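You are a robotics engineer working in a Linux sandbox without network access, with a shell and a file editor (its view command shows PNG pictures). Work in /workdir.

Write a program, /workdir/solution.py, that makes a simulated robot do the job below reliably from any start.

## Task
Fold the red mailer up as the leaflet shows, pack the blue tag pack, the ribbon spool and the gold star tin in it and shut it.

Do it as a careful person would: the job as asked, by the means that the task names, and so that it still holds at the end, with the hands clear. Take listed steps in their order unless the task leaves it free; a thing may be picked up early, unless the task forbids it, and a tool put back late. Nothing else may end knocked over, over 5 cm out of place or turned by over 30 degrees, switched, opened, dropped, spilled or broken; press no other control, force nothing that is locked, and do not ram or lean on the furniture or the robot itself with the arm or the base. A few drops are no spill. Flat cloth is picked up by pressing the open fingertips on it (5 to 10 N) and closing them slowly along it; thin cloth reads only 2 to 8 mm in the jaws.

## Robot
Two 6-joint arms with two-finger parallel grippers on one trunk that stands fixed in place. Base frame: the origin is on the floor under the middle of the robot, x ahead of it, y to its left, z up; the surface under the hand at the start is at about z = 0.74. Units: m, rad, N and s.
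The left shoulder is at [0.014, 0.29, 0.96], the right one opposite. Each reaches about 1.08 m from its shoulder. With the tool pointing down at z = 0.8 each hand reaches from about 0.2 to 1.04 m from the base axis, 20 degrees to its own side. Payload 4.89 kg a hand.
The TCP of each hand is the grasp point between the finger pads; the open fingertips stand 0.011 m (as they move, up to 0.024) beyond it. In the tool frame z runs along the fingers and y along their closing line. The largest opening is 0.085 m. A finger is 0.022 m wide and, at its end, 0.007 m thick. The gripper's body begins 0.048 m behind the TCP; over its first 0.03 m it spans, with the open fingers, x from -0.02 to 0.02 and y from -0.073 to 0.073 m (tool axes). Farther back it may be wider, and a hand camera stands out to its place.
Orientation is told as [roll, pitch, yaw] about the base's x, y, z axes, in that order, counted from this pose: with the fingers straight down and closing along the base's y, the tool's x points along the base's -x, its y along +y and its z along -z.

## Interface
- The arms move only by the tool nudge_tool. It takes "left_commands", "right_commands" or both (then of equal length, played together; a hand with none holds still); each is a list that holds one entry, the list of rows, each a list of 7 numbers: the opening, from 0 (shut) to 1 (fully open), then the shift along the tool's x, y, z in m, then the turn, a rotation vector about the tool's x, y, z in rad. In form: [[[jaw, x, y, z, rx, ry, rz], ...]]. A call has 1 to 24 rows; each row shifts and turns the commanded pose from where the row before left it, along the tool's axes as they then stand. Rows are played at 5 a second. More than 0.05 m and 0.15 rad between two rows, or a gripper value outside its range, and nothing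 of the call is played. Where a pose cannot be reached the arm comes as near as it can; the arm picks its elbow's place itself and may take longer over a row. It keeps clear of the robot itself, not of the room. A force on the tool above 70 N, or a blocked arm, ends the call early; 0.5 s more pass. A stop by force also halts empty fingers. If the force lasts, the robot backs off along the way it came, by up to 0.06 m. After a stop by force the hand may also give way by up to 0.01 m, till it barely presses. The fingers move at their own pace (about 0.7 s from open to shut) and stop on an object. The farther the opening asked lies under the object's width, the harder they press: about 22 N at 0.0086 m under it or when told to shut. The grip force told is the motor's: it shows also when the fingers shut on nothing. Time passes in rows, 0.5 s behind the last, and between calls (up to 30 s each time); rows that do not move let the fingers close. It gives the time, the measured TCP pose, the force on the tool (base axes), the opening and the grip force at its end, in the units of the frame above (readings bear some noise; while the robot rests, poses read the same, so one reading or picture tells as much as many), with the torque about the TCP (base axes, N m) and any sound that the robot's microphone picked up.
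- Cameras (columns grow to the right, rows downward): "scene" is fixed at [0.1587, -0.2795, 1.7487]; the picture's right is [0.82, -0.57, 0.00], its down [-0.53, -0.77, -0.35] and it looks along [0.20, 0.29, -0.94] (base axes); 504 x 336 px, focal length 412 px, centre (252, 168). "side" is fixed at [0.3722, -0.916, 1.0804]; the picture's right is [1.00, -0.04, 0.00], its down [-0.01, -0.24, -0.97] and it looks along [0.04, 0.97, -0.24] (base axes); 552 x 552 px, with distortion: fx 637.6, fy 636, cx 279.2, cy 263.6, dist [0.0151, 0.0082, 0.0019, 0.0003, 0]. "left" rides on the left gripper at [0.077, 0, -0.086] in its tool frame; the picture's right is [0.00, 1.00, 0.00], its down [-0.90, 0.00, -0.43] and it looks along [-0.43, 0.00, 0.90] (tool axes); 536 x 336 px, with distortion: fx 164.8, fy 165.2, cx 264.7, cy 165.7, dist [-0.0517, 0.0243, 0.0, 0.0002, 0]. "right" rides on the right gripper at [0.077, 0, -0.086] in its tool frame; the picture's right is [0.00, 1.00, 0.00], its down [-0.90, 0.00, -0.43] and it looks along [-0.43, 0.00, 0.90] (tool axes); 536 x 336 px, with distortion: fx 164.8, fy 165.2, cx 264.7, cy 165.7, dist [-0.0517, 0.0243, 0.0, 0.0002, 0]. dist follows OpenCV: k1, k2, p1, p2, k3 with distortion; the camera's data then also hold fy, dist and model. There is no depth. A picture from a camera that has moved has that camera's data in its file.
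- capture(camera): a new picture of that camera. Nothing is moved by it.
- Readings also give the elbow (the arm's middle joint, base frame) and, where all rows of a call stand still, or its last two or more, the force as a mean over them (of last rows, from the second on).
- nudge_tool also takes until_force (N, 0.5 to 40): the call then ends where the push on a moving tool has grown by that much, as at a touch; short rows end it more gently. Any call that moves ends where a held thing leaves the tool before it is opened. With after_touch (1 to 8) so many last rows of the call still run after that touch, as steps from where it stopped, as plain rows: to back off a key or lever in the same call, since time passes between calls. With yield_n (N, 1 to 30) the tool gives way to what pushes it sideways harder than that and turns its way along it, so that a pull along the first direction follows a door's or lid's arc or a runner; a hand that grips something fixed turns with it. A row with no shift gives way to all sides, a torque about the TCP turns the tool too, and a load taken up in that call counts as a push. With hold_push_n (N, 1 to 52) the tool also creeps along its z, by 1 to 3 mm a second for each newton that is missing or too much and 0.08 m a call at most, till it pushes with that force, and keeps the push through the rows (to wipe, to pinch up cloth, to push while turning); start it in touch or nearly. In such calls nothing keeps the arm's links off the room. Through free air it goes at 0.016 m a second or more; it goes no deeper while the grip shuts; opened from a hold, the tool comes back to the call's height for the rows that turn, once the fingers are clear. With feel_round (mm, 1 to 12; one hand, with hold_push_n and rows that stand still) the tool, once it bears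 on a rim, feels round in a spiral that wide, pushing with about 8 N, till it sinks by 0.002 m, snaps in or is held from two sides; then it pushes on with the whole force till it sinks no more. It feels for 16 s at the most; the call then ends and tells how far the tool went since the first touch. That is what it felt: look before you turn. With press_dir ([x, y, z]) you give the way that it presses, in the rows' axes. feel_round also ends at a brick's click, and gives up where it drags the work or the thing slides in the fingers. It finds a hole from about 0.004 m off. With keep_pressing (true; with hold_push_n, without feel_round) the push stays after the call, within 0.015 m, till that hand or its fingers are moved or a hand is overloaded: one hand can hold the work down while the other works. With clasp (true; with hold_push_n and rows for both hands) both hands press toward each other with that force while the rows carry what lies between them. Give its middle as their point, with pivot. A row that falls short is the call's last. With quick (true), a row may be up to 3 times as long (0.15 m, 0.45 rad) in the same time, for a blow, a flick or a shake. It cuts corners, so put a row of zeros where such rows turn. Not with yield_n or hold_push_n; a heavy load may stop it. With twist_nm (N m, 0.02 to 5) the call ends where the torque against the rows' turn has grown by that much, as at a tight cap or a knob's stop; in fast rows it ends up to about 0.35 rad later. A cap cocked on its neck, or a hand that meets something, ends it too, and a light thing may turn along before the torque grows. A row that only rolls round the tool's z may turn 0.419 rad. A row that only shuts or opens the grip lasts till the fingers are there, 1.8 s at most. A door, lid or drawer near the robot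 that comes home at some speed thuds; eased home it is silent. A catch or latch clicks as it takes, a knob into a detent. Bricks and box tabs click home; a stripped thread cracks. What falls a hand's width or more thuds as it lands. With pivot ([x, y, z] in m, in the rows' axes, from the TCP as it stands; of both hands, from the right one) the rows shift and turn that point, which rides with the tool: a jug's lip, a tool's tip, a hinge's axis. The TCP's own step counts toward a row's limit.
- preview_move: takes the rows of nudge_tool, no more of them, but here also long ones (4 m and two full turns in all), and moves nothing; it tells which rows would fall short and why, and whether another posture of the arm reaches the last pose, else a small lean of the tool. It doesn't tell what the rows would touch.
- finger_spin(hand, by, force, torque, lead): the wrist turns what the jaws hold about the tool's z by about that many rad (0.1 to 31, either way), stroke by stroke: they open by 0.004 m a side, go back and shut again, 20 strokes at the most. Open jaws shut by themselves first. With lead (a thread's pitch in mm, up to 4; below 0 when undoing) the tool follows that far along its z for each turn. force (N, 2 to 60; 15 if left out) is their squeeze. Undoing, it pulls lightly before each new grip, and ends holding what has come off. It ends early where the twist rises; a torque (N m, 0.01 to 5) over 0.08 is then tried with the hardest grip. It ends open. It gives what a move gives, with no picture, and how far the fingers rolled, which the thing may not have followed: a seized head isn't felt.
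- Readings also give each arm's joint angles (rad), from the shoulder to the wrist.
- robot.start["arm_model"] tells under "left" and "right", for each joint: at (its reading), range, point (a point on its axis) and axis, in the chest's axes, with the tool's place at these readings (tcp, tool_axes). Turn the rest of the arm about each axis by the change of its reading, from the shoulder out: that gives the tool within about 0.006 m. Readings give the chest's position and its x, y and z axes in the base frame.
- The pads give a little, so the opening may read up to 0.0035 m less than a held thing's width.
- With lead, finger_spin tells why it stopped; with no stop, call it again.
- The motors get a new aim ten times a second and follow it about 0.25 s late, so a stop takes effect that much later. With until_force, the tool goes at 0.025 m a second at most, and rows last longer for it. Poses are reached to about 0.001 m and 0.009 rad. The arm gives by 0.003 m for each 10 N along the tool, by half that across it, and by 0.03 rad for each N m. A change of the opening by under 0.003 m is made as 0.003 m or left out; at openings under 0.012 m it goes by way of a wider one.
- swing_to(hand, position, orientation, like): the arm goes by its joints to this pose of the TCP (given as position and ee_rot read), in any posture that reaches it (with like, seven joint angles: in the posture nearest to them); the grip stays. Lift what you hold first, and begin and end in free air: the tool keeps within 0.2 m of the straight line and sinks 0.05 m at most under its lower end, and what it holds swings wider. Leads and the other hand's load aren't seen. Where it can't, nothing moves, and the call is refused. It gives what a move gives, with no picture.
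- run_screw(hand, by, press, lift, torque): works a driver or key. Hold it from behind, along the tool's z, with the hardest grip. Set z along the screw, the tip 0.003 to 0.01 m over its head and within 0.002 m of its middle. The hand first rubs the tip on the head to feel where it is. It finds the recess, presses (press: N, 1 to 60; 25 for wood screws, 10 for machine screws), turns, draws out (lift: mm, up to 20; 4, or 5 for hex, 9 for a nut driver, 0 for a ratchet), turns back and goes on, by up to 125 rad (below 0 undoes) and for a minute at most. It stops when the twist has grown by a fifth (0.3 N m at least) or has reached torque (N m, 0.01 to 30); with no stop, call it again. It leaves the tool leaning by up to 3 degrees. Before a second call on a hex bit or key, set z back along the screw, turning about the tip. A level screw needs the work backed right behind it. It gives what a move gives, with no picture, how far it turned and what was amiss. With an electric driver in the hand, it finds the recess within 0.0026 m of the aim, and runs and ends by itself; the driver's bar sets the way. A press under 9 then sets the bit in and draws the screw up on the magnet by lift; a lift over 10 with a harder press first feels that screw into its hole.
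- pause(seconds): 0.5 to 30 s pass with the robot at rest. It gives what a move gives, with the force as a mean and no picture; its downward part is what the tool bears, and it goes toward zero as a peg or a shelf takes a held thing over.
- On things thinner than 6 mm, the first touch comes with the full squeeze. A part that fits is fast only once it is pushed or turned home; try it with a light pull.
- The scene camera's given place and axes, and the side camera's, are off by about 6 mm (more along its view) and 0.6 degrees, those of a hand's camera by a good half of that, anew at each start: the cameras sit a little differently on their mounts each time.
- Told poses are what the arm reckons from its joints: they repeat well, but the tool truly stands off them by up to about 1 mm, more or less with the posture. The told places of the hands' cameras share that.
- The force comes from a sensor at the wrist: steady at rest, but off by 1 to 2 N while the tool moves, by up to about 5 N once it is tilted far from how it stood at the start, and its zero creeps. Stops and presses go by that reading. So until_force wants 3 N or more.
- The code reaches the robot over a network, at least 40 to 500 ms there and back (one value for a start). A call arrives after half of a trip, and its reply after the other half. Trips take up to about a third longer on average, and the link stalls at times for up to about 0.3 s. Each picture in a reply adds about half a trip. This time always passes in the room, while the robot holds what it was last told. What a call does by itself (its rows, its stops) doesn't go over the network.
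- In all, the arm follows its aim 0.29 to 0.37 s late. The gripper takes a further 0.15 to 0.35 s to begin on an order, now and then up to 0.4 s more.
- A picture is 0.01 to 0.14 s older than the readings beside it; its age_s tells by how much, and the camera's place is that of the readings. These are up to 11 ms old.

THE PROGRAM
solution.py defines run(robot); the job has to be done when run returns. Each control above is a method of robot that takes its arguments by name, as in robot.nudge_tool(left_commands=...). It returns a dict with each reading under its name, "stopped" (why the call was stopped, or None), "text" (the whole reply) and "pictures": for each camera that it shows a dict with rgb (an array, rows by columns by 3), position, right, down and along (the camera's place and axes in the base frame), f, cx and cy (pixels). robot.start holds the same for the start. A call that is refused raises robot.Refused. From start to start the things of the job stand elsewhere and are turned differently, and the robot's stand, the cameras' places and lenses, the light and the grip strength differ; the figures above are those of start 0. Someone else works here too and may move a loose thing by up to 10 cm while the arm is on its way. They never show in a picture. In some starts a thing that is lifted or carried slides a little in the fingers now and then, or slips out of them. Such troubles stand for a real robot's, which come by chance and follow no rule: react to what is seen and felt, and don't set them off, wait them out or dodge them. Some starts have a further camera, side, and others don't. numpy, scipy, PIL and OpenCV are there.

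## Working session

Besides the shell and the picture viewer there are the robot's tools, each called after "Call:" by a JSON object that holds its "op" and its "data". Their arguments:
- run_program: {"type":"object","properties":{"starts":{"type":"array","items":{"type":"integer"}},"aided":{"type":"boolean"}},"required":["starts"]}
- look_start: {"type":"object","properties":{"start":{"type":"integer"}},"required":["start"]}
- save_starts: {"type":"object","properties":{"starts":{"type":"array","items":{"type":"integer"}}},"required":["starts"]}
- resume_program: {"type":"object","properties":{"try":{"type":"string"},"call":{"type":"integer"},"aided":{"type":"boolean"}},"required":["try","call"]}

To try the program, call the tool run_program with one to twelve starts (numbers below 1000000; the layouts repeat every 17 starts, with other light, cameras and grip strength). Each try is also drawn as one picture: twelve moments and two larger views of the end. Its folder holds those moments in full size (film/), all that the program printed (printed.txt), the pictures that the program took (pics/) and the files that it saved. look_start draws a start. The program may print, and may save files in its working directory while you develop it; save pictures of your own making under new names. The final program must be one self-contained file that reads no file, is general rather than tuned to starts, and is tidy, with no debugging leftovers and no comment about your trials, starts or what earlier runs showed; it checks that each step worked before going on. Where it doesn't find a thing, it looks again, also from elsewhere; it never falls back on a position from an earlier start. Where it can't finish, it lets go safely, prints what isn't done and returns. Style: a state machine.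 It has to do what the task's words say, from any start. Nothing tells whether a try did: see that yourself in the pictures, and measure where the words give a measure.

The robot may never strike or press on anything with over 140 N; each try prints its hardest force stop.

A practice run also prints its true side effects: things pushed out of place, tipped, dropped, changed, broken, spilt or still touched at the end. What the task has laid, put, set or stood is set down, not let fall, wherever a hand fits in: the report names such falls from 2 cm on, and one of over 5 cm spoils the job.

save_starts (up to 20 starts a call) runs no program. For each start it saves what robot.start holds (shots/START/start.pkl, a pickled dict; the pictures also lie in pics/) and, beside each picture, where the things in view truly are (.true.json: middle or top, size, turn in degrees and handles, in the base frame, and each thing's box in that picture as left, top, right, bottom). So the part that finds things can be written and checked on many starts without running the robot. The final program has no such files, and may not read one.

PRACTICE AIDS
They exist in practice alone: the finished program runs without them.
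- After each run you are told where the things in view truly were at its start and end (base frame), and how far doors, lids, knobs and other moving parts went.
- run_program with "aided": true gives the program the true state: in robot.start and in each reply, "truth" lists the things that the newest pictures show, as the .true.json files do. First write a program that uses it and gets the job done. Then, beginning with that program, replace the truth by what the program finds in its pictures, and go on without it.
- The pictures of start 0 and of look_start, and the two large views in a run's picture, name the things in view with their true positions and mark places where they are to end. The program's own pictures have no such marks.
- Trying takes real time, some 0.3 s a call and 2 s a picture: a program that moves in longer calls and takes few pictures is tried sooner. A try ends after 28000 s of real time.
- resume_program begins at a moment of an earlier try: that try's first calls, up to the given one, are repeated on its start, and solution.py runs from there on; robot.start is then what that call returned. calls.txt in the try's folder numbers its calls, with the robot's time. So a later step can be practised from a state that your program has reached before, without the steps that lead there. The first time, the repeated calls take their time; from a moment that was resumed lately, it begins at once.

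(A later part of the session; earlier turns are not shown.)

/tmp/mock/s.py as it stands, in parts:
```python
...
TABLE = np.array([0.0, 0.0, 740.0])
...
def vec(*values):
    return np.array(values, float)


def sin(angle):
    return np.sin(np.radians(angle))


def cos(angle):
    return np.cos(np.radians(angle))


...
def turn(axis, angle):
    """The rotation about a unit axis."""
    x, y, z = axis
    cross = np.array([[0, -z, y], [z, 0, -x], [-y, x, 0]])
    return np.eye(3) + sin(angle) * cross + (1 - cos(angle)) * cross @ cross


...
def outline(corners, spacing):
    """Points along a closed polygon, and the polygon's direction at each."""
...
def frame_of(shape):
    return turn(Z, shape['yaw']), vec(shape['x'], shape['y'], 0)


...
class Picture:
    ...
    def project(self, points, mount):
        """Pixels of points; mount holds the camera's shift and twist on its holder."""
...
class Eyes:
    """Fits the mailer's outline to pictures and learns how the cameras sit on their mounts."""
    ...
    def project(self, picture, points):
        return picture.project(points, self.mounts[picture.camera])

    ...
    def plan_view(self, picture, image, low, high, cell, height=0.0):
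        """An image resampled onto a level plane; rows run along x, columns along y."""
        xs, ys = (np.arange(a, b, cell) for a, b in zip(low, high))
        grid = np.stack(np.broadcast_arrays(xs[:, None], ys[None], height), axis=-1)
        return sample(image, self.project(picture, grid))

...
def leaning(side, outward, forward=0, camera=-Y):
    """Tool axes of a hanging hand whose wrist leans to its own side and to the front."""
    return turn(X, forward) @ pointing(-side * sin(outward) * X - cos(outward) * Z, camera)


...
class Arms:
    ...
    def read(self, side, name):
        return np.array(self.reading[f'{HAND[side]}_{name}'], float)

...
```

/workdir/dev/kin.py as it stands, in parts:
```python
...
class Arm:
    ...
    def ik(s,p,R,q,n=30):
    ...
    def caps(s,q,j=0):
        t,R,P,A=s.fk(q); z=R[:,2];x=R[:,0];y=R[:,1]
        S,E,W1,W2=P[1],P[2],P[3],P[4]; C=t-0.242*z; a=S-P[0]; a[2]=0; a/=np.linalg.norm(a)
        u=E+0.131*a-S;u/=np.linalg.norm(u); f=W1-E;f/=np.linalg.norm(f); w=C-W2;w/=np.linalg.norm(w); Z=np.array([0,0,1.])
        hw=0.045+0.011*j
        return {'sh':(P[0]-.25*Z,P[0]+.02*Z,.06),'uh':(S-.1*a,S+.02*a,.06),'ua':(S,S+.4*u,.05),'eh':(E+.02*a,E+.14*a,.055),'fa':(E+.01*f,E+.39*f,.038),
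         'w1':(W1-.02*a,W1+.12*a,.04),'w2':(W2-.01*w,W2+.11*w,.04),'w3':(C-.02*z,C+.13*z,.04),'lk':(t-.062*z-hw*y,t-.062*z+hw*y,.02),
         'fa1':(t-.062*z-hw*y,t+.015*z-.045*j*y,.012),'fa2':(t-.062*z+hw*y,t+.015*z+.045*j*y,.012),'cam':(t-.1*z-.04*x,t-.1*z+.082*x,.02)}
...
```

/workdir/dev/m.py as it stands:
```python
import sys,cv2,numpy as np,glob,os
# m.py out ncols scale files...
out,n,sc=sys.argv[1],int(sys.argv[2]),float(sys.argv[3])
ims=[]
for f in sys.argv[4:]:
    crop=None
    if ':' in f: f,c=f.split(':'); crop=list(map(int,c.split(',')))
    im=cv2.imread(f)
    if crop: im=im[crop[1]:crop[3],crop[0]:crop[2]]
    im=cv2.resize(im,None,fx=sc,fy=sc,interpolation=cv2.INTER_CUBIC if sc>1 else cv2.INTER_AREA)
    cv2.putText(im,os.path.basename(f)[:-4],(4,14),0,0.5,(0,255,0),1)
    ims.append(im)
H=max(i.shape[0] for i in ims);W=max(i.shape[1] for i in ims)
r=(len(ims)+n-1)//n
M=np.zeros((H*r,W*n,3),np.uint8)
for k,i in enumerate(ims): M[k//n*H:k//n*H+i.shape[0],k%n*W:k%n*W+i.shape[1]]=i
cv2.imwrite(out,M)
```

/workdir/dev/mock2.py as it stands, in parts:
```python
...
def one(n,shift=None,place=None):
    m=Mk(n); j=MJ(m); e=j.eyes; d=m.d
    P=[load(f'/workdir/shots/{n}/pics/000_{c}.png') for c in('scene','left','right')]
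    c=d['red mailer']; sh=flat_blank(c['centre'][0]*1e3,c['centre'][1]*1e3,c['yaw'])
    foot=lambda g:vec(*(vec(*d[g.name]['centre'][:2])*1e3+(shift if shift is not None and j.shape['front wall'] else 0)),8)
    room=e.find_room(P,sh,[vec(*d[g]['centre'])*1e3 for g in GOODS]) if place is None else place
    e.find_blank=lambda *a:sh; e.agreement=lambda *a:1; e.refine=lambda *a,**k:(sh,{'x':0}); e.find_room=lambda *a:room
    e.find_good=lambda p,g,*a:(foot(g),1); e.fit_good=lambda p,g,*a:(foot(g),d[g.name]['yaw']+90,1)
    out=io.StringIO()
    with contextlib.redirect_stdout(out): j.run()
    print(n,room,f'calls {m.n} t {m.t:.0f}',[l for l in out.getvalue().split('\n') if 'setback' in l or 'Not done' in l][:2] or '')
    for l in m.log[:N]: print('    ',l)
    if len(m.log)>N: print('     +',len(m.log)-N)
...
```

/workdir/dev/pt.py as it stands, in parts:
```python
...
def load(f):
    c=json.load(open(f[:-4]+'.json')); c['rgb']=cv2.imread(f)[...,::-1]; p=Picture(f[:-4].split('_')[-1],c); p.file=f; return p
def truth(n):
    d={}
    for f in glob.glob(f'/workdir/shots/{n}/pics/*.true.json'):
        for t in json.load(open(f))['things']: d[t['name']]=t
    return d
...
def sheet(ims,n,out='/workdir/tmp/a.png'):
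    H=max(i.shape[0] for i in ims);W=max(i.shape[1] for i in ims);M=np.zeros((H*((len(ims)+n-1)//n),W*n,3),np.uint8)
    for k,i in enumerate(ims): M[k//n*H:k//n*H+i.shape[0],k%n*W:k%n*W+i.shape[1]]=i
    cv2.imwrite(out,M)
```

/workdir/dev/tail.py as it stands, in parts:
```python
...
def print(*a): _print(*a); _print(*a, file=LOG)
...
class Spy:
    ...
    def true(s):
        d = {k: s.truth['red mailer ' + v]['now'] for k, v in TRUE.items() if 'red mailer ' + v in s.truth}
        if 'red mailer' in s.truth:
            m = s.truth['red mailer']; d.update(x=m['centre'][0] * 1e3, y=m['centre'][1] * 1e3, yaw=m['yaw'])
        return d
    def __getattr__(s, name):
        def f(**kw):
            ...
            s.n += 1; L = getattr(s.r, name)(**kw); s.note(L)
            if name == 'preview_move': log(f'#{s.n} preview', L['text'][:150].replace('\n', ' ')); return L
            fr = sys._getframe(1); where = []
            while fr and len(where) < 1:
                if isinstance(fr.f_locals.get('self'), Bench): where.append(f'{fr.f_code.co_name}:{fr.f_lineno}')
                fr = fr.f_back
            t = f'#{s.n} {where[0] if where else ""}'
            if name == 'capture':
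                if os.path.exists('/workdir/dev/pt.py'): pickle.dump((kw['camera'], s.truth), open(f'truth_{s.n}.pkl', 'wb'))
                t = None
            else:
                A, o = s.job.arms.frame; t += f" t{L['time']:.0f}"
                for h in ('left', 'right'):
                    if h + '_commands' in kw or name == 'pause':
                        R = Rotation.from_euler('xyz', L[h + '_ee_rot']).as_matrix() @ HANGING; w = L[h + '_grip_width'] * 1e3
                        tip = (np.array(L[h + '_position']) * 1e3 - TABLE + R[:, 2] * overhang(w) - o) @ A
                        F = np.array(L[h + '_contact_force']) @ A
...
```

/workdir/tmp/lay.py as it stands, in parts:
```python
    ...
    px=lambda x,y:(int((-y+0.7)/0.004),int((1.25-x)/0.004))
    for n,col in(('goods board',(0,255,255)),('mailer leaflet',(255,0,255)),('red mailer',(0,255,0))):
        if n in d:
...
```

View /workdir/tmp/a.png

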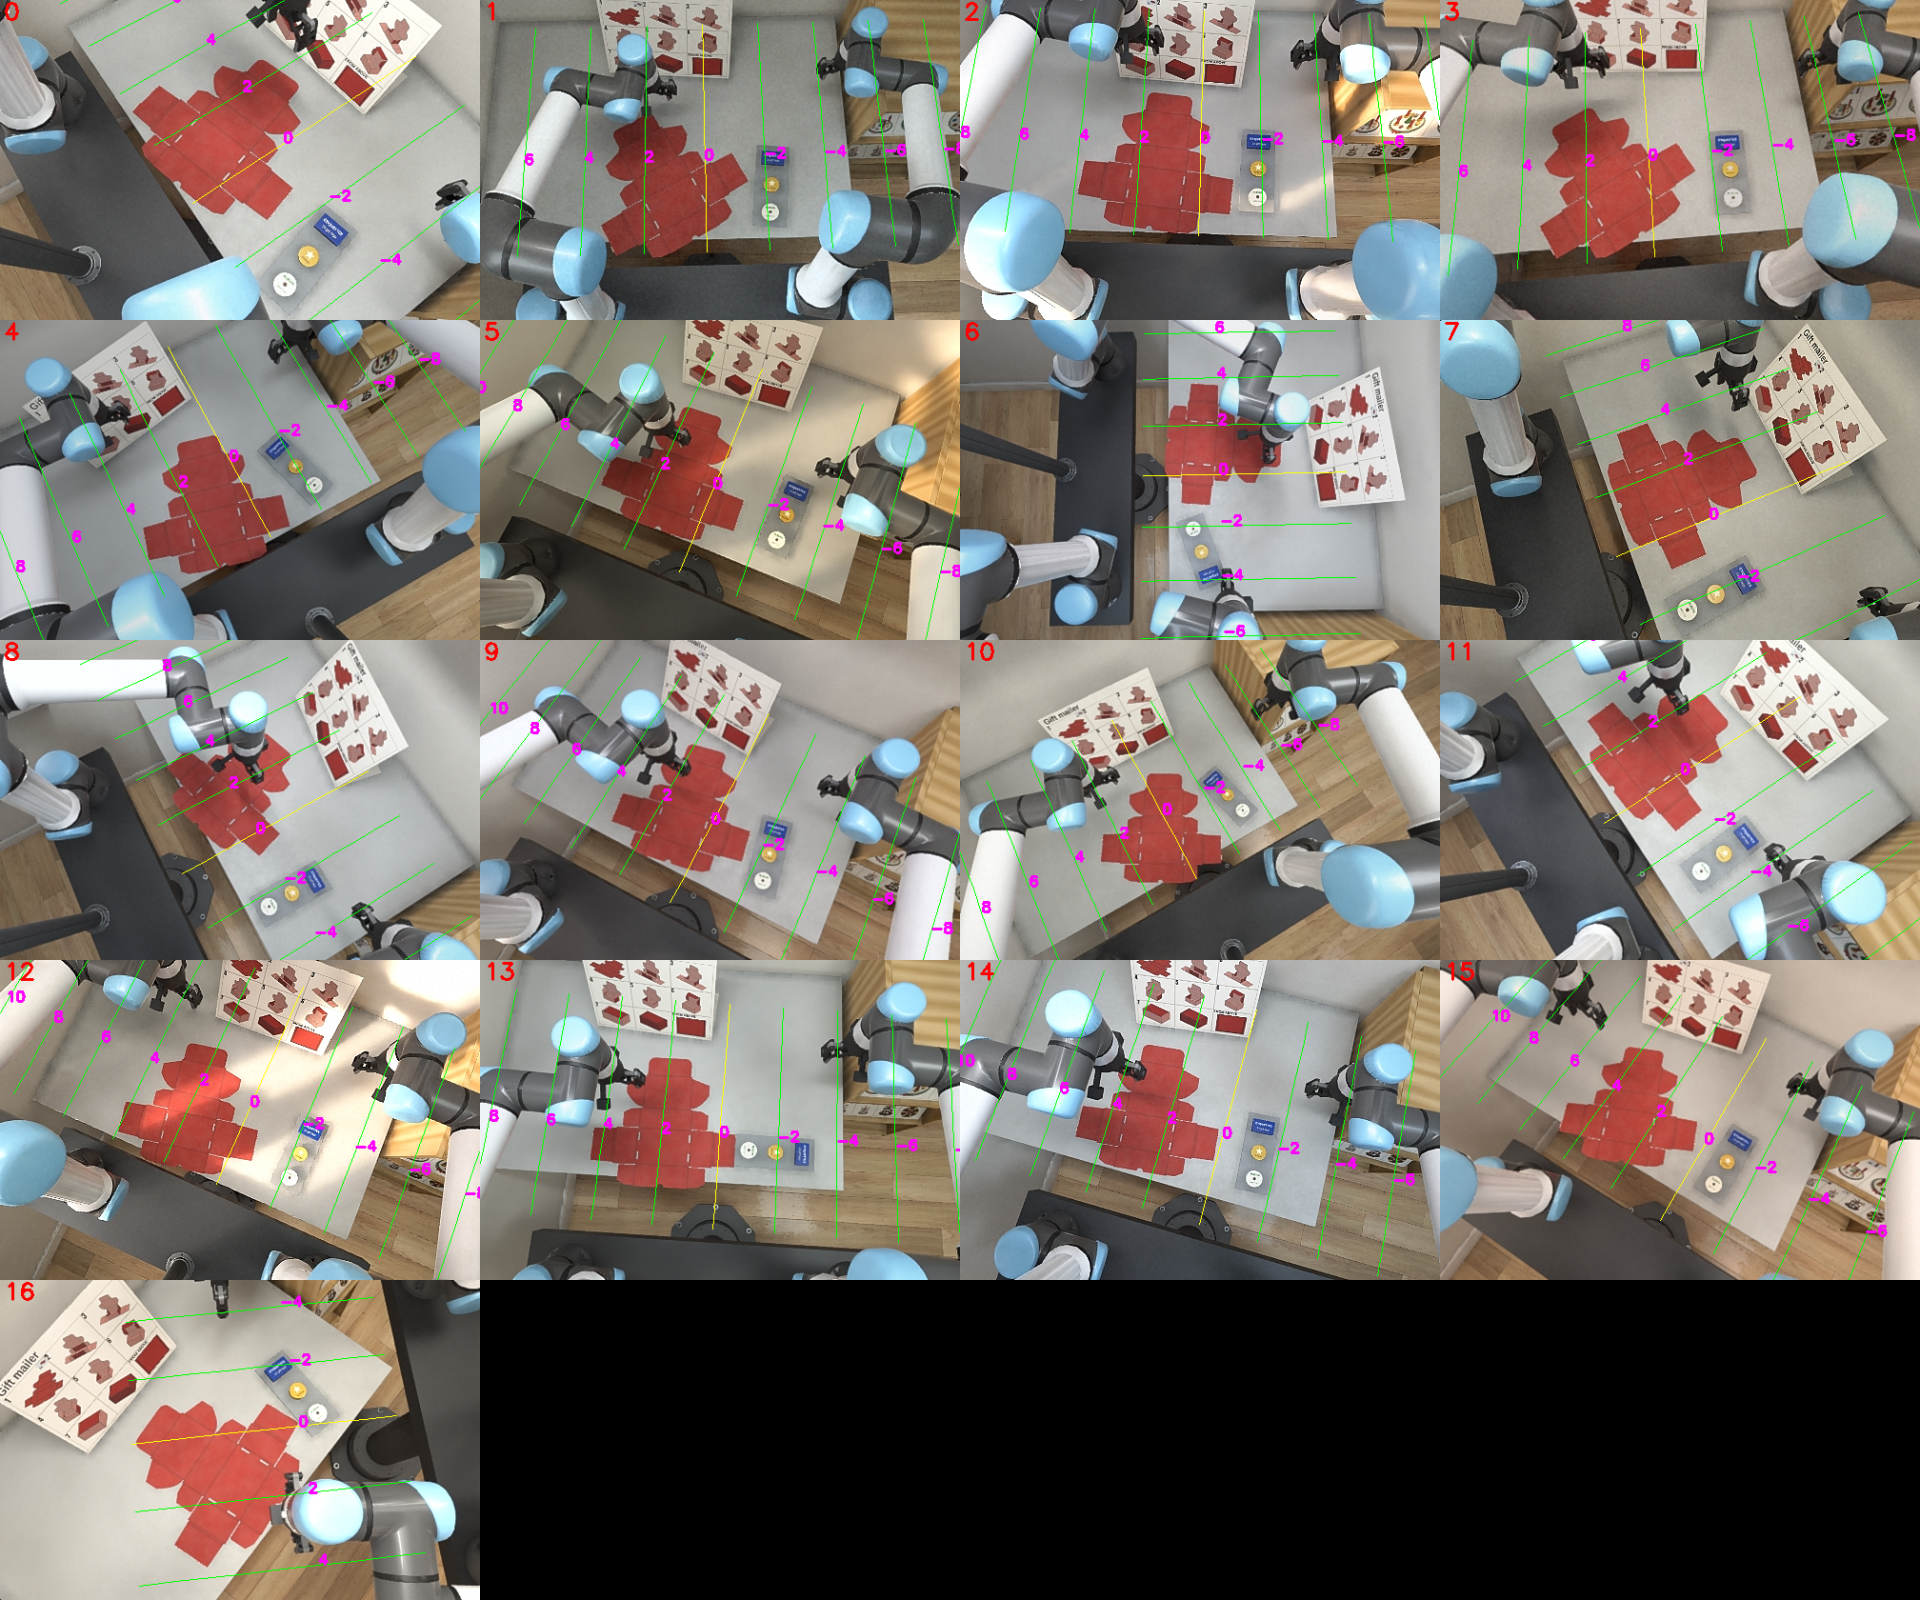

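```bash
cd /workdir && cat > tmp/t.py <<'E'
exec(open('/workdir/dev/pt.py').read())
ims=[]
def pv(e,ps,cell=4.):
    low,high=vec(0,-800),vec(1400,1100)
    out=None
    for p in ps:
        im=cv2.imread(p.file).astype(np.float32)
        v=np.stack([e.plan_view(p,im[...,k],low,high,cell) for k in range(3)],-1)[::-1,::-1]
        v=np.ascontiguousarray(v).astype(np.uint8)
        for y in range(-800,1001,200):
            c=int((high[1]-y)/cell); v[::4,c:c+1]=(0,255,0); cv2.putText(v,str(y//100),(c,12),0,0.4,(255,0,255),1)
        for x in range(200,1400,200):
            c=int((high[0]-x)/cell); v[c,::4]=(0,255,0); cv2.putText(v,str(x//100),(0,c),0,0.4,(255,0,255),1)
        ims.append(v)
for r in ('044_start102','044_start103','044_start106','044_start108'):
    state,d,a,mounts,tr=pickle.load(open(glob.glob(f'runs/{r}/state_40.pkl')[0],'rb'))
    e=Eyes(); e.mounts=mounts
    fs=sorted(glob.glob(f'runs/{r}/pics/*.png'))
    print([f.split('/')[-1] for f in fs[:12]])
    fs=[f for f in fs if not f.split('/')[-1].startswith('000')]
    pv(e,[load(f) for f in (fs[0],fs[1],fs[4],fs[6])])
sheet(ims,4)
E
python3 tmp/t.py
```

```text
['000_left.png', '000_right.png', '000_scene.png', '000_side.png', '003_left.png', '004_right.png', '006_left.png', '007_right.png', '010_left.png', '011_right.png', '012_scene.png', '014_scene.png']
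['000_left.png', '000_right.png', '000_scene.png', '000_side.png', '003_left.png', '004_right.png', '006_left.png', '007_right.png', '010_left.png', '011_right.png', '012_scene.png', '014_scene.png']
['000_left.png', '000_right.png', '000_scene.png', '000_side.png', '003_left.png', '004_right.png', '006_left.png', '007_right.png', '010_left.png', '011_right.png', '012_scene.png', '015_scene.png']
['000_left.png', '000_right.png', '000_scene.png', '000_side.png', '003_left.png', '004_right.png', '007_left.png', '008_right.png', '010_left.png', '011_right.png', '012_scene.png', '015_scene.png']
```

View /workdir/tmp/a.png

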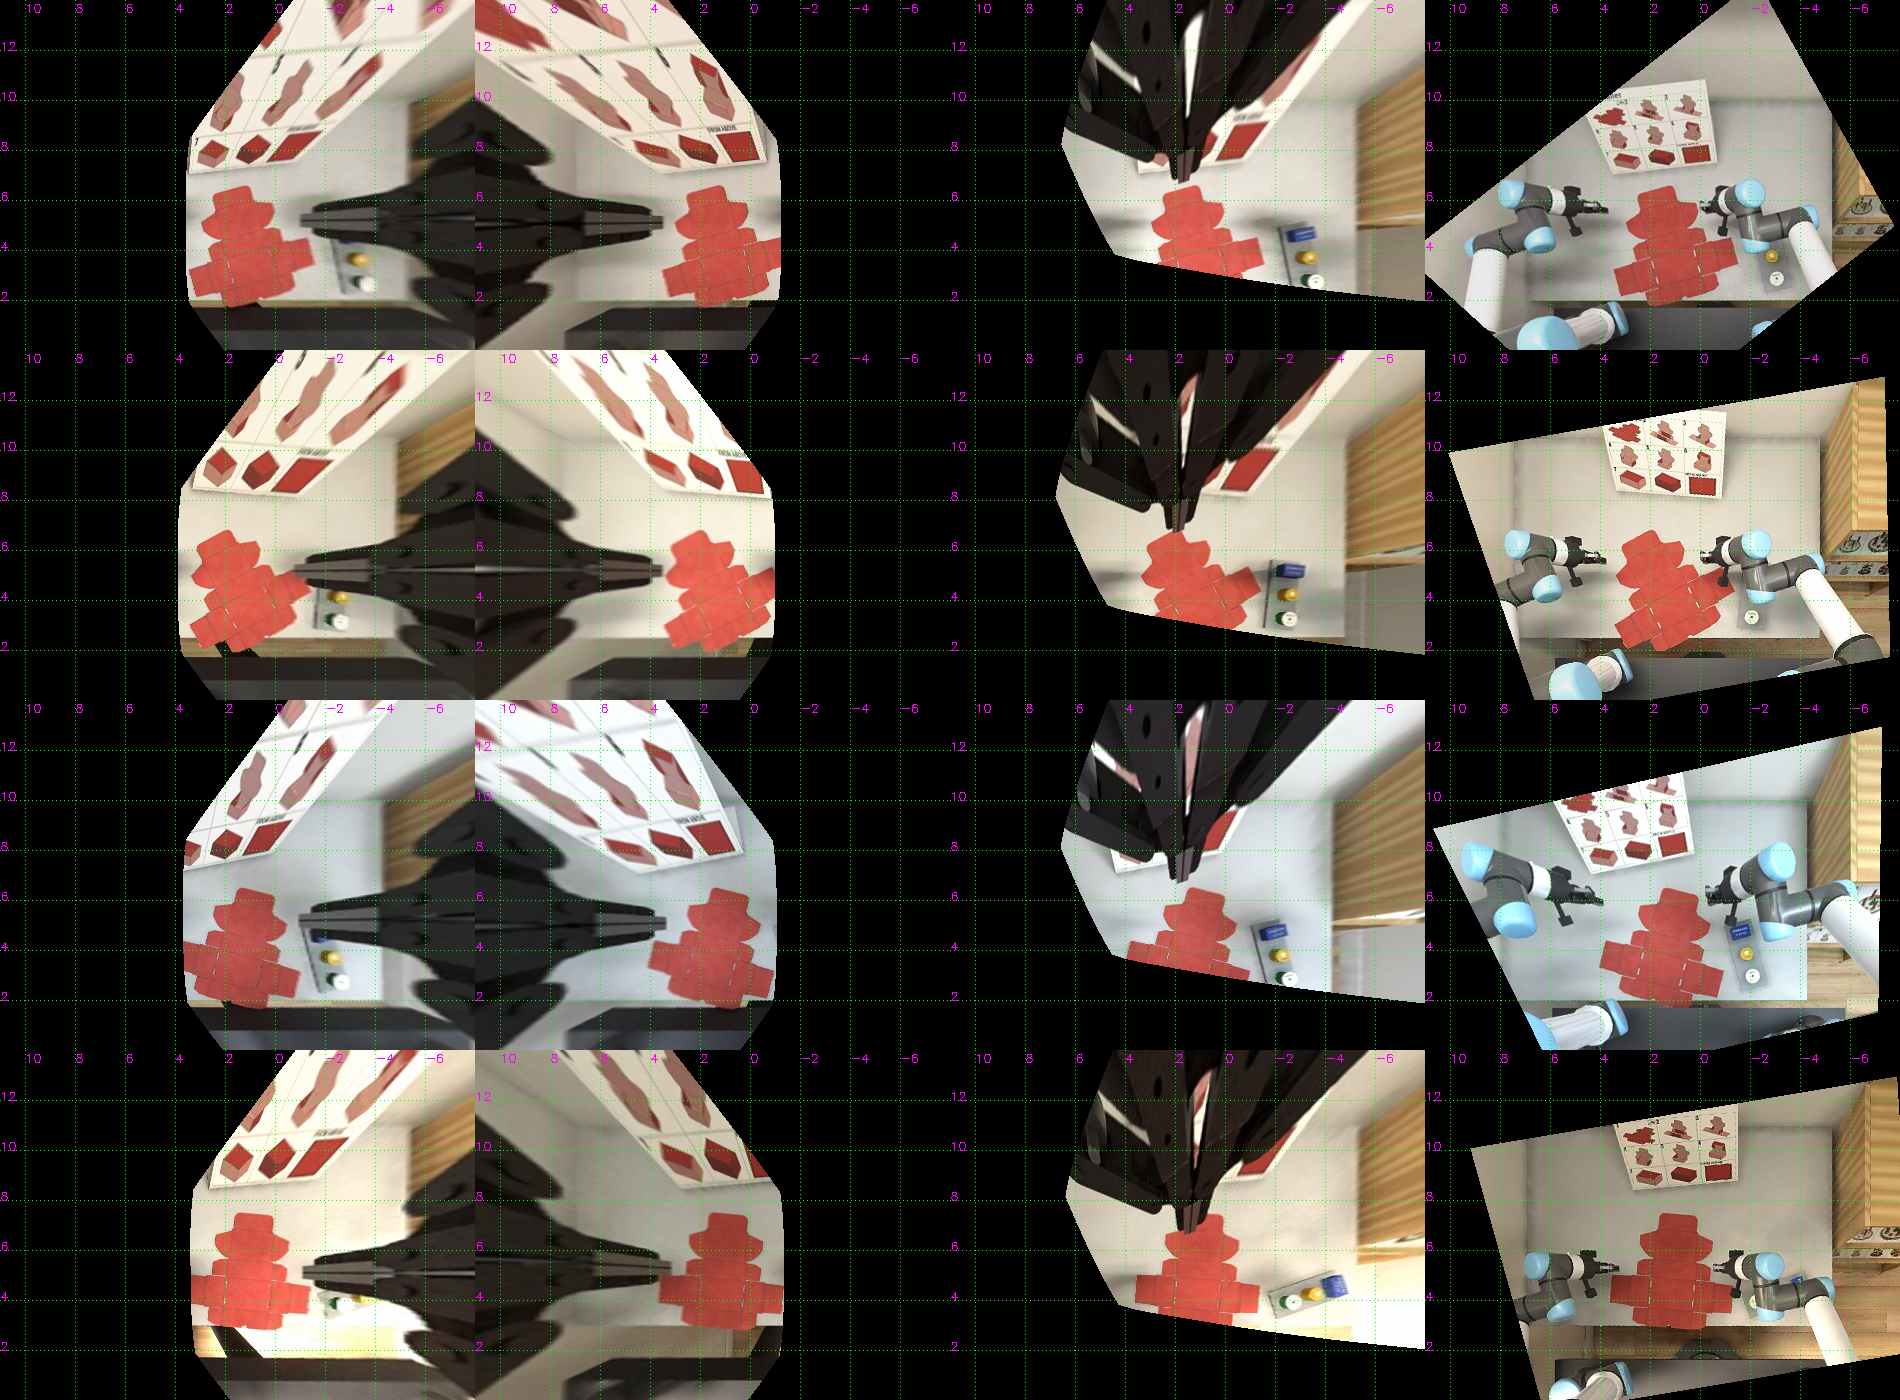

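```bash
cd /workdir; cat > tmp/t.py <<'E'
exec(open('/workdir/dev/pt.py').read())
def find_table(self,pictures):
    low, high, cell, reach = vec(-1300, -2000), vec(1900, 1300), 10.0, 135
    view=sum(self.plan_view(p, np.where(p.plain, 1, np.where(p.red, 0, np.where(p.dark,-0.5,-1))), low, high, cell) for p in pictures)
    best, top = None, -np.inf
    dx,dy=cell*np.mgrid[-reach:reach+1,-reach:reach+1]
    for yaw in range(-60,61,2):
        back,left=dx*cos(yaw)+dy*sin(yaw),dy*cos(yaw)-dx*sin(yaw)
        depth=np.minimum(back,left)
        stencil=np.clip(depth/cell,-1,1)*((np.abs(depth)<50)&(back<800)&(left<1200))
        _, value, _, (column, row) = cv2.minMaxLoc(cv2.filter2D(view, -1, stencil.astype(np.float32)))
        if value>top: best,top=(low[0]+row*cell,low[1]+column*cell,yaw),value
    return best,top
ims=[];out={}
for n in range(17):
    ps=[load(f'shots/{n}/pics/000_{c}.png') for c in('scene','left','right')]; e=Eyes()
    t0=time.time(); (x,y,a),top=find_table(e,ps); t=truth(n); L=t.get('mailer leaflet')
    A=turn(Z,a); o=vec(x,y,0); out[n]=(x,y,a)
    rel=lambda k:((vec(*t[k]['centre'])*1e3-o)@A)[:2].round() if k in t else None
    print(n,x,y,a,round(top),'%.1fs'%(time.time()-t0),'leaflet',rel('mailer leaflet'),'mailer',rel('red mailer'),round(t['red mailer']['yaw']-a),'board',rel('goods board'))
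    p=ps[0]; im=cv2.imread(p.file)
    px=e.project(p,outline(np.array([[0,0,0],[800,0,0],[800,1200,0],[0,1200,0.]]),100)[0]@A.T+o)
    cv2.polylines(im,[px.round().astype(np.int32)],True,(0,255,0),1)
    cv2.putText(im,str(n),(4,20),0,0.8,(0,0,255),2)
    ims.append(cv2.resize(im,(360,int(360*im.shape[0]/im.shape[1])),interpolation=cv2.INTER_AREA)[:250])
sheet(ims,5); pickle.dump(out,open('dev/tables.pkl','wb'))
E
python3 tmp/t.py
```

```text
0 360.0 -530.0 -2 1408 0.5s leaflet [433. 692.] mailer [-52. 623.] -73 board [ -1. 241.]
1 510.0 -480.0 -2 1382 0.4s leaflet [380. 608.] mailer [-165.  575.] -60 board None
2 230.0 -440.0 2 1381 0.4s leaflet [585. 491.] mailer [128. 578.] -98 board [181. 250.]
3 230.0 -510.0 -2 1836 0.4s leaflet [663. 524.] mailer [131. 607.] -60 board [200. 261.]
4 200.0 -450.0 2 1084 0.4s leaflet [657. 670.] mailer [142. 596.] -106 board [185. 257.]
5 280.0 -510.0 -2 1550 0.4s leaflet None mailer [127. 634.] -85 board [211. 243.]
6 310.0 -550.0 2 1657 0.5s leaflet None mailer [135. 658.] -97 board [118. 236.]
7 440.0 -430.0 -2 1198 0.4s leaflet [447. 633.] mailer [-67. 594.] -87 board None
8 350.0 -490.0 2 2029 0.4s leaflet None mailer [132. 654.] -75 board None
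9 320.0 -500.0 2 1669 0.4s leaflet None mailer [142. 594.] -83 board [177. 269.]
10 260.0 -550.0 2 1523 0.4s leaflet [639. 522.] mailer [128. 609.] -122 board None
11 270.0 -550.0 2 1409 0.4s leaflet None mailer [159. 648.] -87 board [197. 254.]
12 420.0 -480.0 -2 1271 0.4s leaflet [414. 546.] mailer [-124.  648.] -77 board [-27. 257.]
13 330.0 -420.0 -2 1731 0.4s leaflet None mailer [102. 608.] -87 board None
14 290.0 -370.0 -2 1452 0.4s leaflet None mailer [135. 627.] -82 board [186. 240.]
15 290.0 -360.0 -2 1511 0.4s leaflet None mailer [ 95. 620.] -66 board [171. 255.]
16 180.0 -170.0 -44 1425 0.4s leaflet None mailer [161. 581.] -85 board [186. 260.]
```

```bash
cd /workdir && cat > tmp/t2.py <<'E'
exec(open('/workdir/dev/pt.py').read())
ims=[]
for n in (0,1,2,7,12,16):
    ps=[load(f'shots/{n}/pics/000_{c}.png') for c in('scene','left','right')]; e=Eyes()
    row=[]
    for p in ps:
        im=cv2.imread(p.file).astype(np.float32)
        low,high=vec(0,-800),vec(1200,900)
        v=np.stack([e.plan_view(p,im[...,k],low,high,6.) for k in range(3)],-1)[::-1,::-1].astype(np.uint8)
        w=(p.tone[...,0]-p.tone[...,2])/(p.tone[...,0]+p.tone[...,2]+.05)
        g=e.plan_view(p,np.clip(128+400*w,0,255),low,high,6.)[::-1,::-1].astype(np.uint8)
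        ims+=[v,cv2.cvtColor(np.ascontiguousarray(g),cv2.COLOR_GRAY2BGR)]
sheet(ims,6)
E
python3 tmp/t2.py
```

```text
(no output)
```

View /workdir/tmp/a.png

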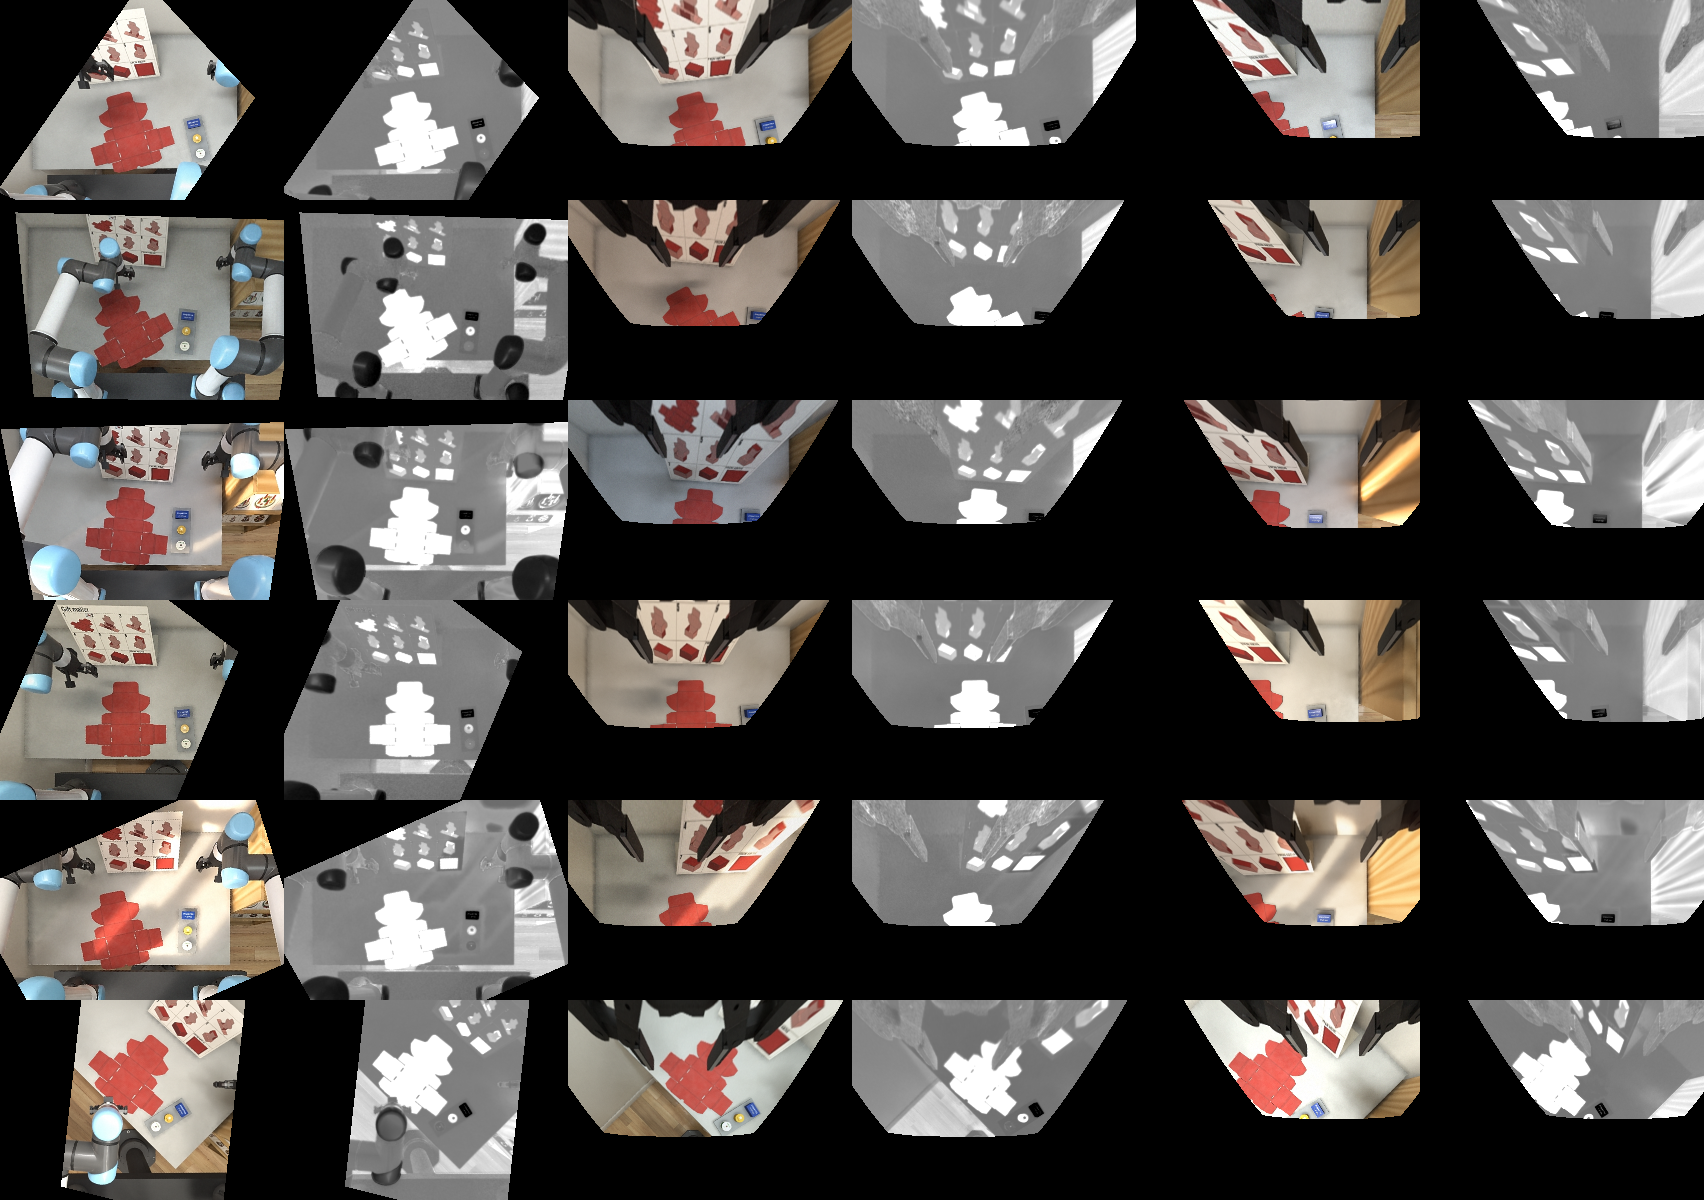

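```bash
cd /workdir && cat > tmp/t.py <<'E'
exec(open('/workdir/dev/pt.py').read())
def find_table(self,pictures):
    low, high, cell, reach = vec(-500, -1000), vec(1500, 1000), 10.0, 125
    def ev(p):
        r,g,b=np.moveaxis(p.tone,2,0); warmth=(r-b)/(r+b+0.2)
        return np.where(p.red,1,np.clip((0.11-warmth)/0.04,-1,~p.dark))
    view=sum(self.plan_view(p, ev(p), low, high, cell) for p in pictures)
    best, top = None, -np.inf
    dx,dy=cell*np.mgrid[-reach:reach+1,-reach:reach+1]
    for yaw in range(-60,61,2):
        back,left=dx*cos(yaw)+dy*sin(yaw),dy*cos(yaw)-dx*sin(yaw)
        depth=np.minimum(back,left)
        stencil=depth/15*np.exp(-(depth/25)**2)*((back<800)&(left<1200))
        _, value, _, (column, row) = cv2.minMaxLoc(cv2.filter2D(view, -1, stencil.astype(np.float32),borderType=cv2.BORDER_CONSTANT))
        if value>top: best,top=(low[0]+row*cell,low[1]+column*cell,yaw),value
    return best,top
ims=[];out={}
for n in range(17):
    ps=[load(f'shots/{n}/pics/000_{c}.png') for c in('scene','left','right')]; e=Eyes()
    t0=time.time(); (x,y,a),top=find_table(e,ps); t=truth(n); L=t.get('mailer leaflet')
    A=turn(Z,a); o=vec(x,y,0); out[n]=(x,y,a)
    rel=lambda k:((vec(*t[k]['centre'])*1e3-o)@A)[:2].round() if k in t else None
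    print(n,x,y,a,round(top),'%.1fs'%(time.time()-t0),'leaflet',rel('mailer leaflet'),'mailer',rel('red mailer'),round(t['red mailer']['yaw']-a),'board',rel('goods board'))
pickle.dump(out,open('dev/tables.pkl','wb'))
for r in sorted(glob.glob('runs/044*')+glob.glob('runs/040*')):
    fs=sorted(glob.glob(r+'/pics/*.png')); fs=[f for f in fs if 'side' not in f]
    print(r,find_table(Eyes(),[load(f) for f in fs[3:10]]),find_table(Eyes(),[load(f) for f in fs[:10]]))
E
python3 tmp/t.py
```

```text
0 300.0 -520.0 -2 678 0.2s leaflet [493. 684.] mailer [  9. 615.] -73 board [ 59. 233.]
1 230.0 -480.0 0 582 0.2s leaflet [681. 594.] mailer [135. 580.] -62 board None
2 210.0 -430.0 0 716 0.2s leaflet [588. 501.] mailer [128. 572.] -96 board [192. 246.]
3 240.0 -530.0 0 816 0.2s leaflet [671. 521.] mailer [142. 622.] -62 board [199. 274.]
4 190.0 -430.0 0 586 0.2s leaflet [643. 673.] mailer [131. 581.] -104 board [186. 243.]
5 300.0 -530.0 0 802 0.2s leaflet None mailer [129. 649.] -87 board [199. 256.]
6 300.0 -530.0 0 806 0.2s leaflet None mailer [122. 642.] -95 board [120. 220.]
7 470.0 -460.0 2 502 0.3s leaflet [461. 631.] mailer [-54. 628.] -91 board None
8 340.0 -480.0 0 1110 0.3s leaflet None mailer [119. 648.] -73 board None
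9 300.0 -480.0 0 878 0.3s leaflet None mailer [141. 579.] -81 board [188. 255.]
10 240.0 -530.0 0 772 0.3s leaflet [640. 524.] mailer [127. 593.] -120 board None
11 260.0 -540.0 0 676 0.3s leaflet None mailer [146. 643.] -85 board [198. 251.]
12 210.0 -480.0 0 589 0.3s leaflet [643. 531.] mailer [109. 652.] -79 board [192. 258.]
13 340.0 -430.0 0 820 0.3s leaflet None mailer [113. 614.] -89 board None
14 310.0 -380.0 0 812 0.3s leaflet None mailer [137. 632.] -84 board [174. 243.]
15 290.0 -360.0 -2 771 0.3s leaflet None mailer [ 95. 620.] -66 board [171. 255.]
16 180.0 -150.0 -46 699 0.3s leaflet None mailer [155. 572.] -83 board [191. 252.]
runs/040_start2 ((np.float64(200.0), np.float64(-430.0), 0), 1297.9273681640625) ((np.float64(210.0), np.float64(-430.0), 0), 2010.999755859375)
runs/040_start9 ((np.float64(300.0), np.float64(-480.0), 0), 1817.23974609375) ((np.float64(300.0), np.float64(-480.0), 0), 2695.3642578125)
runs/044_start102 ((np.float64(210.0), np.float64(-560.0), 2), 1132.6229248046875) ((np.float64(200.0), np.float64(-540.0), 0), 1891.93212890625)
runs/044_start103 ((np.float64(250.0), np.float64(-480.0), 0), 1362.2598876953125) ((np.float64(250.0), np.float64(-480.0), 0), 2346.527587890625)
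runs/044_start106 ((np.float64(190.0), np.float64(-440.0), 0), 1018.1077880859375) ((np.float64(190.0), np.float64(-440.0), 0), 1585.6165771484375)
runs/044_start108 ((np.float64(270.0), np.float64(-520.0), -2), 1396.33837890625) ((np.float64(270.0), np.float64(-520.0), -2), 2377.8623046875)
```

```bash
cd /workdir && cat dev/mock.py | head -70; python3 - <<'E'
import pickle,sys,numpy as np
sys.path.insert(0,'/workdir/dev')
from kin import *
exec(open('/workdir/dev/pt.py').read())
np.set_printoptions(precision=0,suppress=True)
for r,n,h,tip,lean in (('044_start106',99,'right',(185.3,89.9,58),47),('044_start106',99,'right',(202,88.8,73.3),47),('044_start108',298,'left',(-205.2,-28.7,143.3),63)):
    st=pickle.load(open('/workdir/shots/0/start.pkl','rb'))
    state,d,a,mounts,tr=pickle.load(open(f'/workdir/runs/{r}/state_{n}.pkl','rb'))
    A=Arm(st,h); q=np.array(a['reading'][h+'_joint angles'])[[0,1,3,4,5,6]]
    side=1 if h=='right' else -1
    ax,o=frame_of(dict(x=571,y=147,yaw=-100) if n==99 else dict(x=620,y=104,yaw=-98)); R=ax@leaning(side,lean,1 if n==298 else 0)
    p=(ax@vec(*tip)+o-24*R[:,2]+TABLE)/1000
    for k in range(3): q,e=A.ik(p,R,q)
    c=A.caps(q); print(r,e,q.round(2).tolist())
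    for k in('eh','fa','w1','w2','w3'): print('  ',k,c[k][0]*1000,c[k][1]*1000,c[k][2]*1000)
E
```

```text
import sys,os,json,glob,io,contextlib; sys.path.insert(0,'/workdir/dev')
from kin import *
R0=np.diag([-1.,1.,-1.])
class Mock:
    class Refused(Exception): pass
    mock=True
    def __init__(s,n):
        st=pickle.load(open(f'/workdir/shots/{n}/start.pkl','rb')); s.A={h:Arm(st,h) for h in('left','right')}
        s.q={h:a.q0.copy() for h,a in s.A.items()}; s.p={h:np.array(st[h+'_position']) for h in s.A}
        s.R={h:Rot.from_euler('xyz',st[h+'_ee_rot']).as_matrix()@R0 for h in s.A}; s.j={h:1 for h in s.A}
        d={}
        for f in glob.glob(f'/workdir/shots/{n}/pics/*.true.json'):
            for t in json.load(open(f))['things']: d[t['name']]=t
        s.truth=list(d.values()); s.d=d; st['truth']=s.truth; s.start=st; s.n=0; s.t=0; s.log=[]; s.tag=''
    def read(s):
        L={'time':round(s.t,1),'stopped':None,'text':'','truth':s.truth}
        for h in s.A:
            L.update({h+'_position':s.p[h],h+'_ee_rot':Rot.from_matrix(s.R[h]@R0).as_euler('xyz'),h+'_contact_force':np.zeros(3),h+'_torque':np.zeros(3),h+'_grip_width':s.j[h]*0.085,h+'_grasp_force':0,h+'_joint angles':np.insert(s.q[h],2,0)})
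        return L
    def nudge_tool(s,left_commands=None,right_commands=None,**kw):
        s.n+=1; C={h:c[0] for h,c in(('left',left_commands),('right',right_commands)) if c}; w={}
        for k in range(len(next(iter(C.values())))):
            s.t+=0.2
            for h,rows in C.items():
                r=np.array(rows[k]); assert np.linalg.norm(r[1:4])<=0.0501 and np.linalg.norm(r[4:])<=(0.42 if np.abs(r[4:6]).max()<1e-3 else 0.1501),(s.n,r)
                s.p[h]=s.p[h]+s.R[h]@r[1:4]; s.R[h]=s.R[h]@Rot.from_rotvec(r[4:]).as_matrix(); s.j[h]=r[0]
                s.q[h],e=s.A[h].ik(s.p[h],s.R[h],s.q[h])
                if e>0.002: w['reach '+h]=min(w.get('reach '+h,(0,)),(-e*1000,'q='+str(np.round(s.q[h],1))))
                if abs(np.sin(s.q[h][4]))<0.25: w['sing '+h]=(abs(np.sin(s.q[h][4]))*100,'')
            c={h:s.A[h].caps(s.q[h],s.j[h]) for h in s.A}
            g=gap(c['left'],c['right'])
            if g[0]<15: w['arms']=min(w.get('arms',(99,)),g)
            for h in C:
                g=min(selfgap(c[h]),((2.74-s.q[h][2])*500,'elbow'))
                if g[0]<30: w['self '+h]=min(w.get('self '+h,(99,)),g)
                g=min(((min(c[h][k][0][2],c[h][k][1][2])-c[h][k][2]-0.74)*1000,k) for k in('fa','w1','w2','w3','cam'))
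                if g[0]<30: w['low '+h]=min(w.get('low '+h,(99,)),g)
        if w: s.log.append(f"#{s.n}{s.tag} "+'; '.join(f'{k} {v[0]:.0f} {v[1]}' for k,v in w.items()))
        s.t+=0.7; return s.read()
    def capture(s,camera): s.n+=1; return {'stopped':None,'text':'','truth':s.truth,'pictures':{}}
    def pause(s,seconds): s.n+=1; s.t+=seconds; return s.read()
if __name__=='__main__':
    os.makedirs('/tmp/mock',exist_ok=True); os.chdir('/tmp/mock'); G={}; exec(open('/workdir/solution.py').read(),G)
    for n in (map(int,sys.argv[1:]) if len(sys.argv)>1 else range(17)):
        m=Mock(n)
        with contextlib.redirect_stdout(io.StringIO()): G['run'](m)
        print(n,f'calls {m.n} t {m.t:.0f}',' | '.join(m.log[:6]),f'(+{len(m.log)-6})' if len(m.log)>6 else '')Traceback (most recent call last):
  File "<stdin>", line 11, in <module>
NameError: name 'leaning' is not defined
```

```bash
cd /workdir && python3 - <<'E'
import pickle,sys,numpy as np
sys.path.insert(0,'/workdir/dev')
from kin import *
exec(open('/workdir/dev/pt.py').read().replace('[0-2]*','*'))
np.set_printoptions(precision=0,suppress=True)
for r,n,h,tip,lean in (('044_start106',99,'right',(185.3,89.9,58),47),('044_start106',99,'right',(202,88.8,73.3),47),('044_start108',298,'left',(-205.2,-28.7,143.3),63)):
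    st=pickle.load(open('/workdir/shots/0/start.pkl','rb'))
    state,d,a,mounts,tr=pickle.load(open(f'/workdir/runs/{r}/state_{n}.pkl','rb'))
    A=Arm(st,h); q=np.array(a['reading'][h+'_joint angles'])[[0,1,3,4,5,6]]
    side=1 if h=='right' else -1
    ax,o=frame_of(dict(x=571,y=147,yaw=-100) if n==99 else dict(x=620,y=104,yaw=-98)); R=ax@leaning(side,lean,1 if n==298 else 0)
    p=(ax@vec(*tip)+o-24*R[:,2]+TABLE)/1000
    for k in range(3): q,e=A.ik(p,R,q)
    c=A.caps(q); print(r,e,q.round(2).tolist())
    for k in('eh','fa','w1','w2','w3'): print('  ',k,c[k][0]*1000,c[k][1]*1000,c[k][2]*1000)
E
python3 dev/m.py tmp/a.png 2 1.6 runs/044_start106/pics/000_side.png runs/044_start103/pics/003_left.png runs/044_start103/pics/012_scene.png runs/044_start108/pics/004_right.png
```

```text
044_start106 3.125030030488778e-05 [0.08, 0.66, 1.98, 2.9, 0.78, 0.36]
   eh [ 317. -372. 1297.] [ 307. -253. 1297.] 55.0
   fa [ 323. -392. 1288.] [ 506. -377.  955.] 38.0
   w1 [ 509. -397.  953.] [ 498. -257.  953.] 40.0
   w2 [ 488. -251.  951.] [ 603. -242.  982.] 40.0
   w3 [ 591. -257.  993.] [ 610. -149.  891.] 40.0
044_start106 3.1665236555511456e-05 [0.05, 0.6, 2.01, 2.85, 0.78, 0.32]
   eh [ 300. -381. 1310.] [ 294. -261. 1310.] 55.0
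   fa [ 306. -400. 1301.] [ 498. -391.  973.] 38.0
   w1 [ 500. -411.  972.] [ 493. -271.  972.] 40.0
   w2 [ 483. -264.  969.] [ 599. -258.  997.] 40.0
   w3 [ 587. -273. 1008.] [ 606. -165.  906.] 40.0
044_start108 5.7352888542105625e-05 [-0.43, 0.54, 1.72, 1.45, 0.72, -0.97]
   eh [ 269.  487. 1325.] [ 319.  378. 1325.] 55.0
   fa [ 267.  508. 1319.] [ 534.  632. 1078.] 38.0
   w1 [ 527.  651. 1076.] [ 586.  524. 1076.] 40.0
   w2 [ 582.  514. 1084.] [657. 549. 997.] 40.0
   w3 [ 653.  564. 1013.] [636. 431. 945.] 40.0
```

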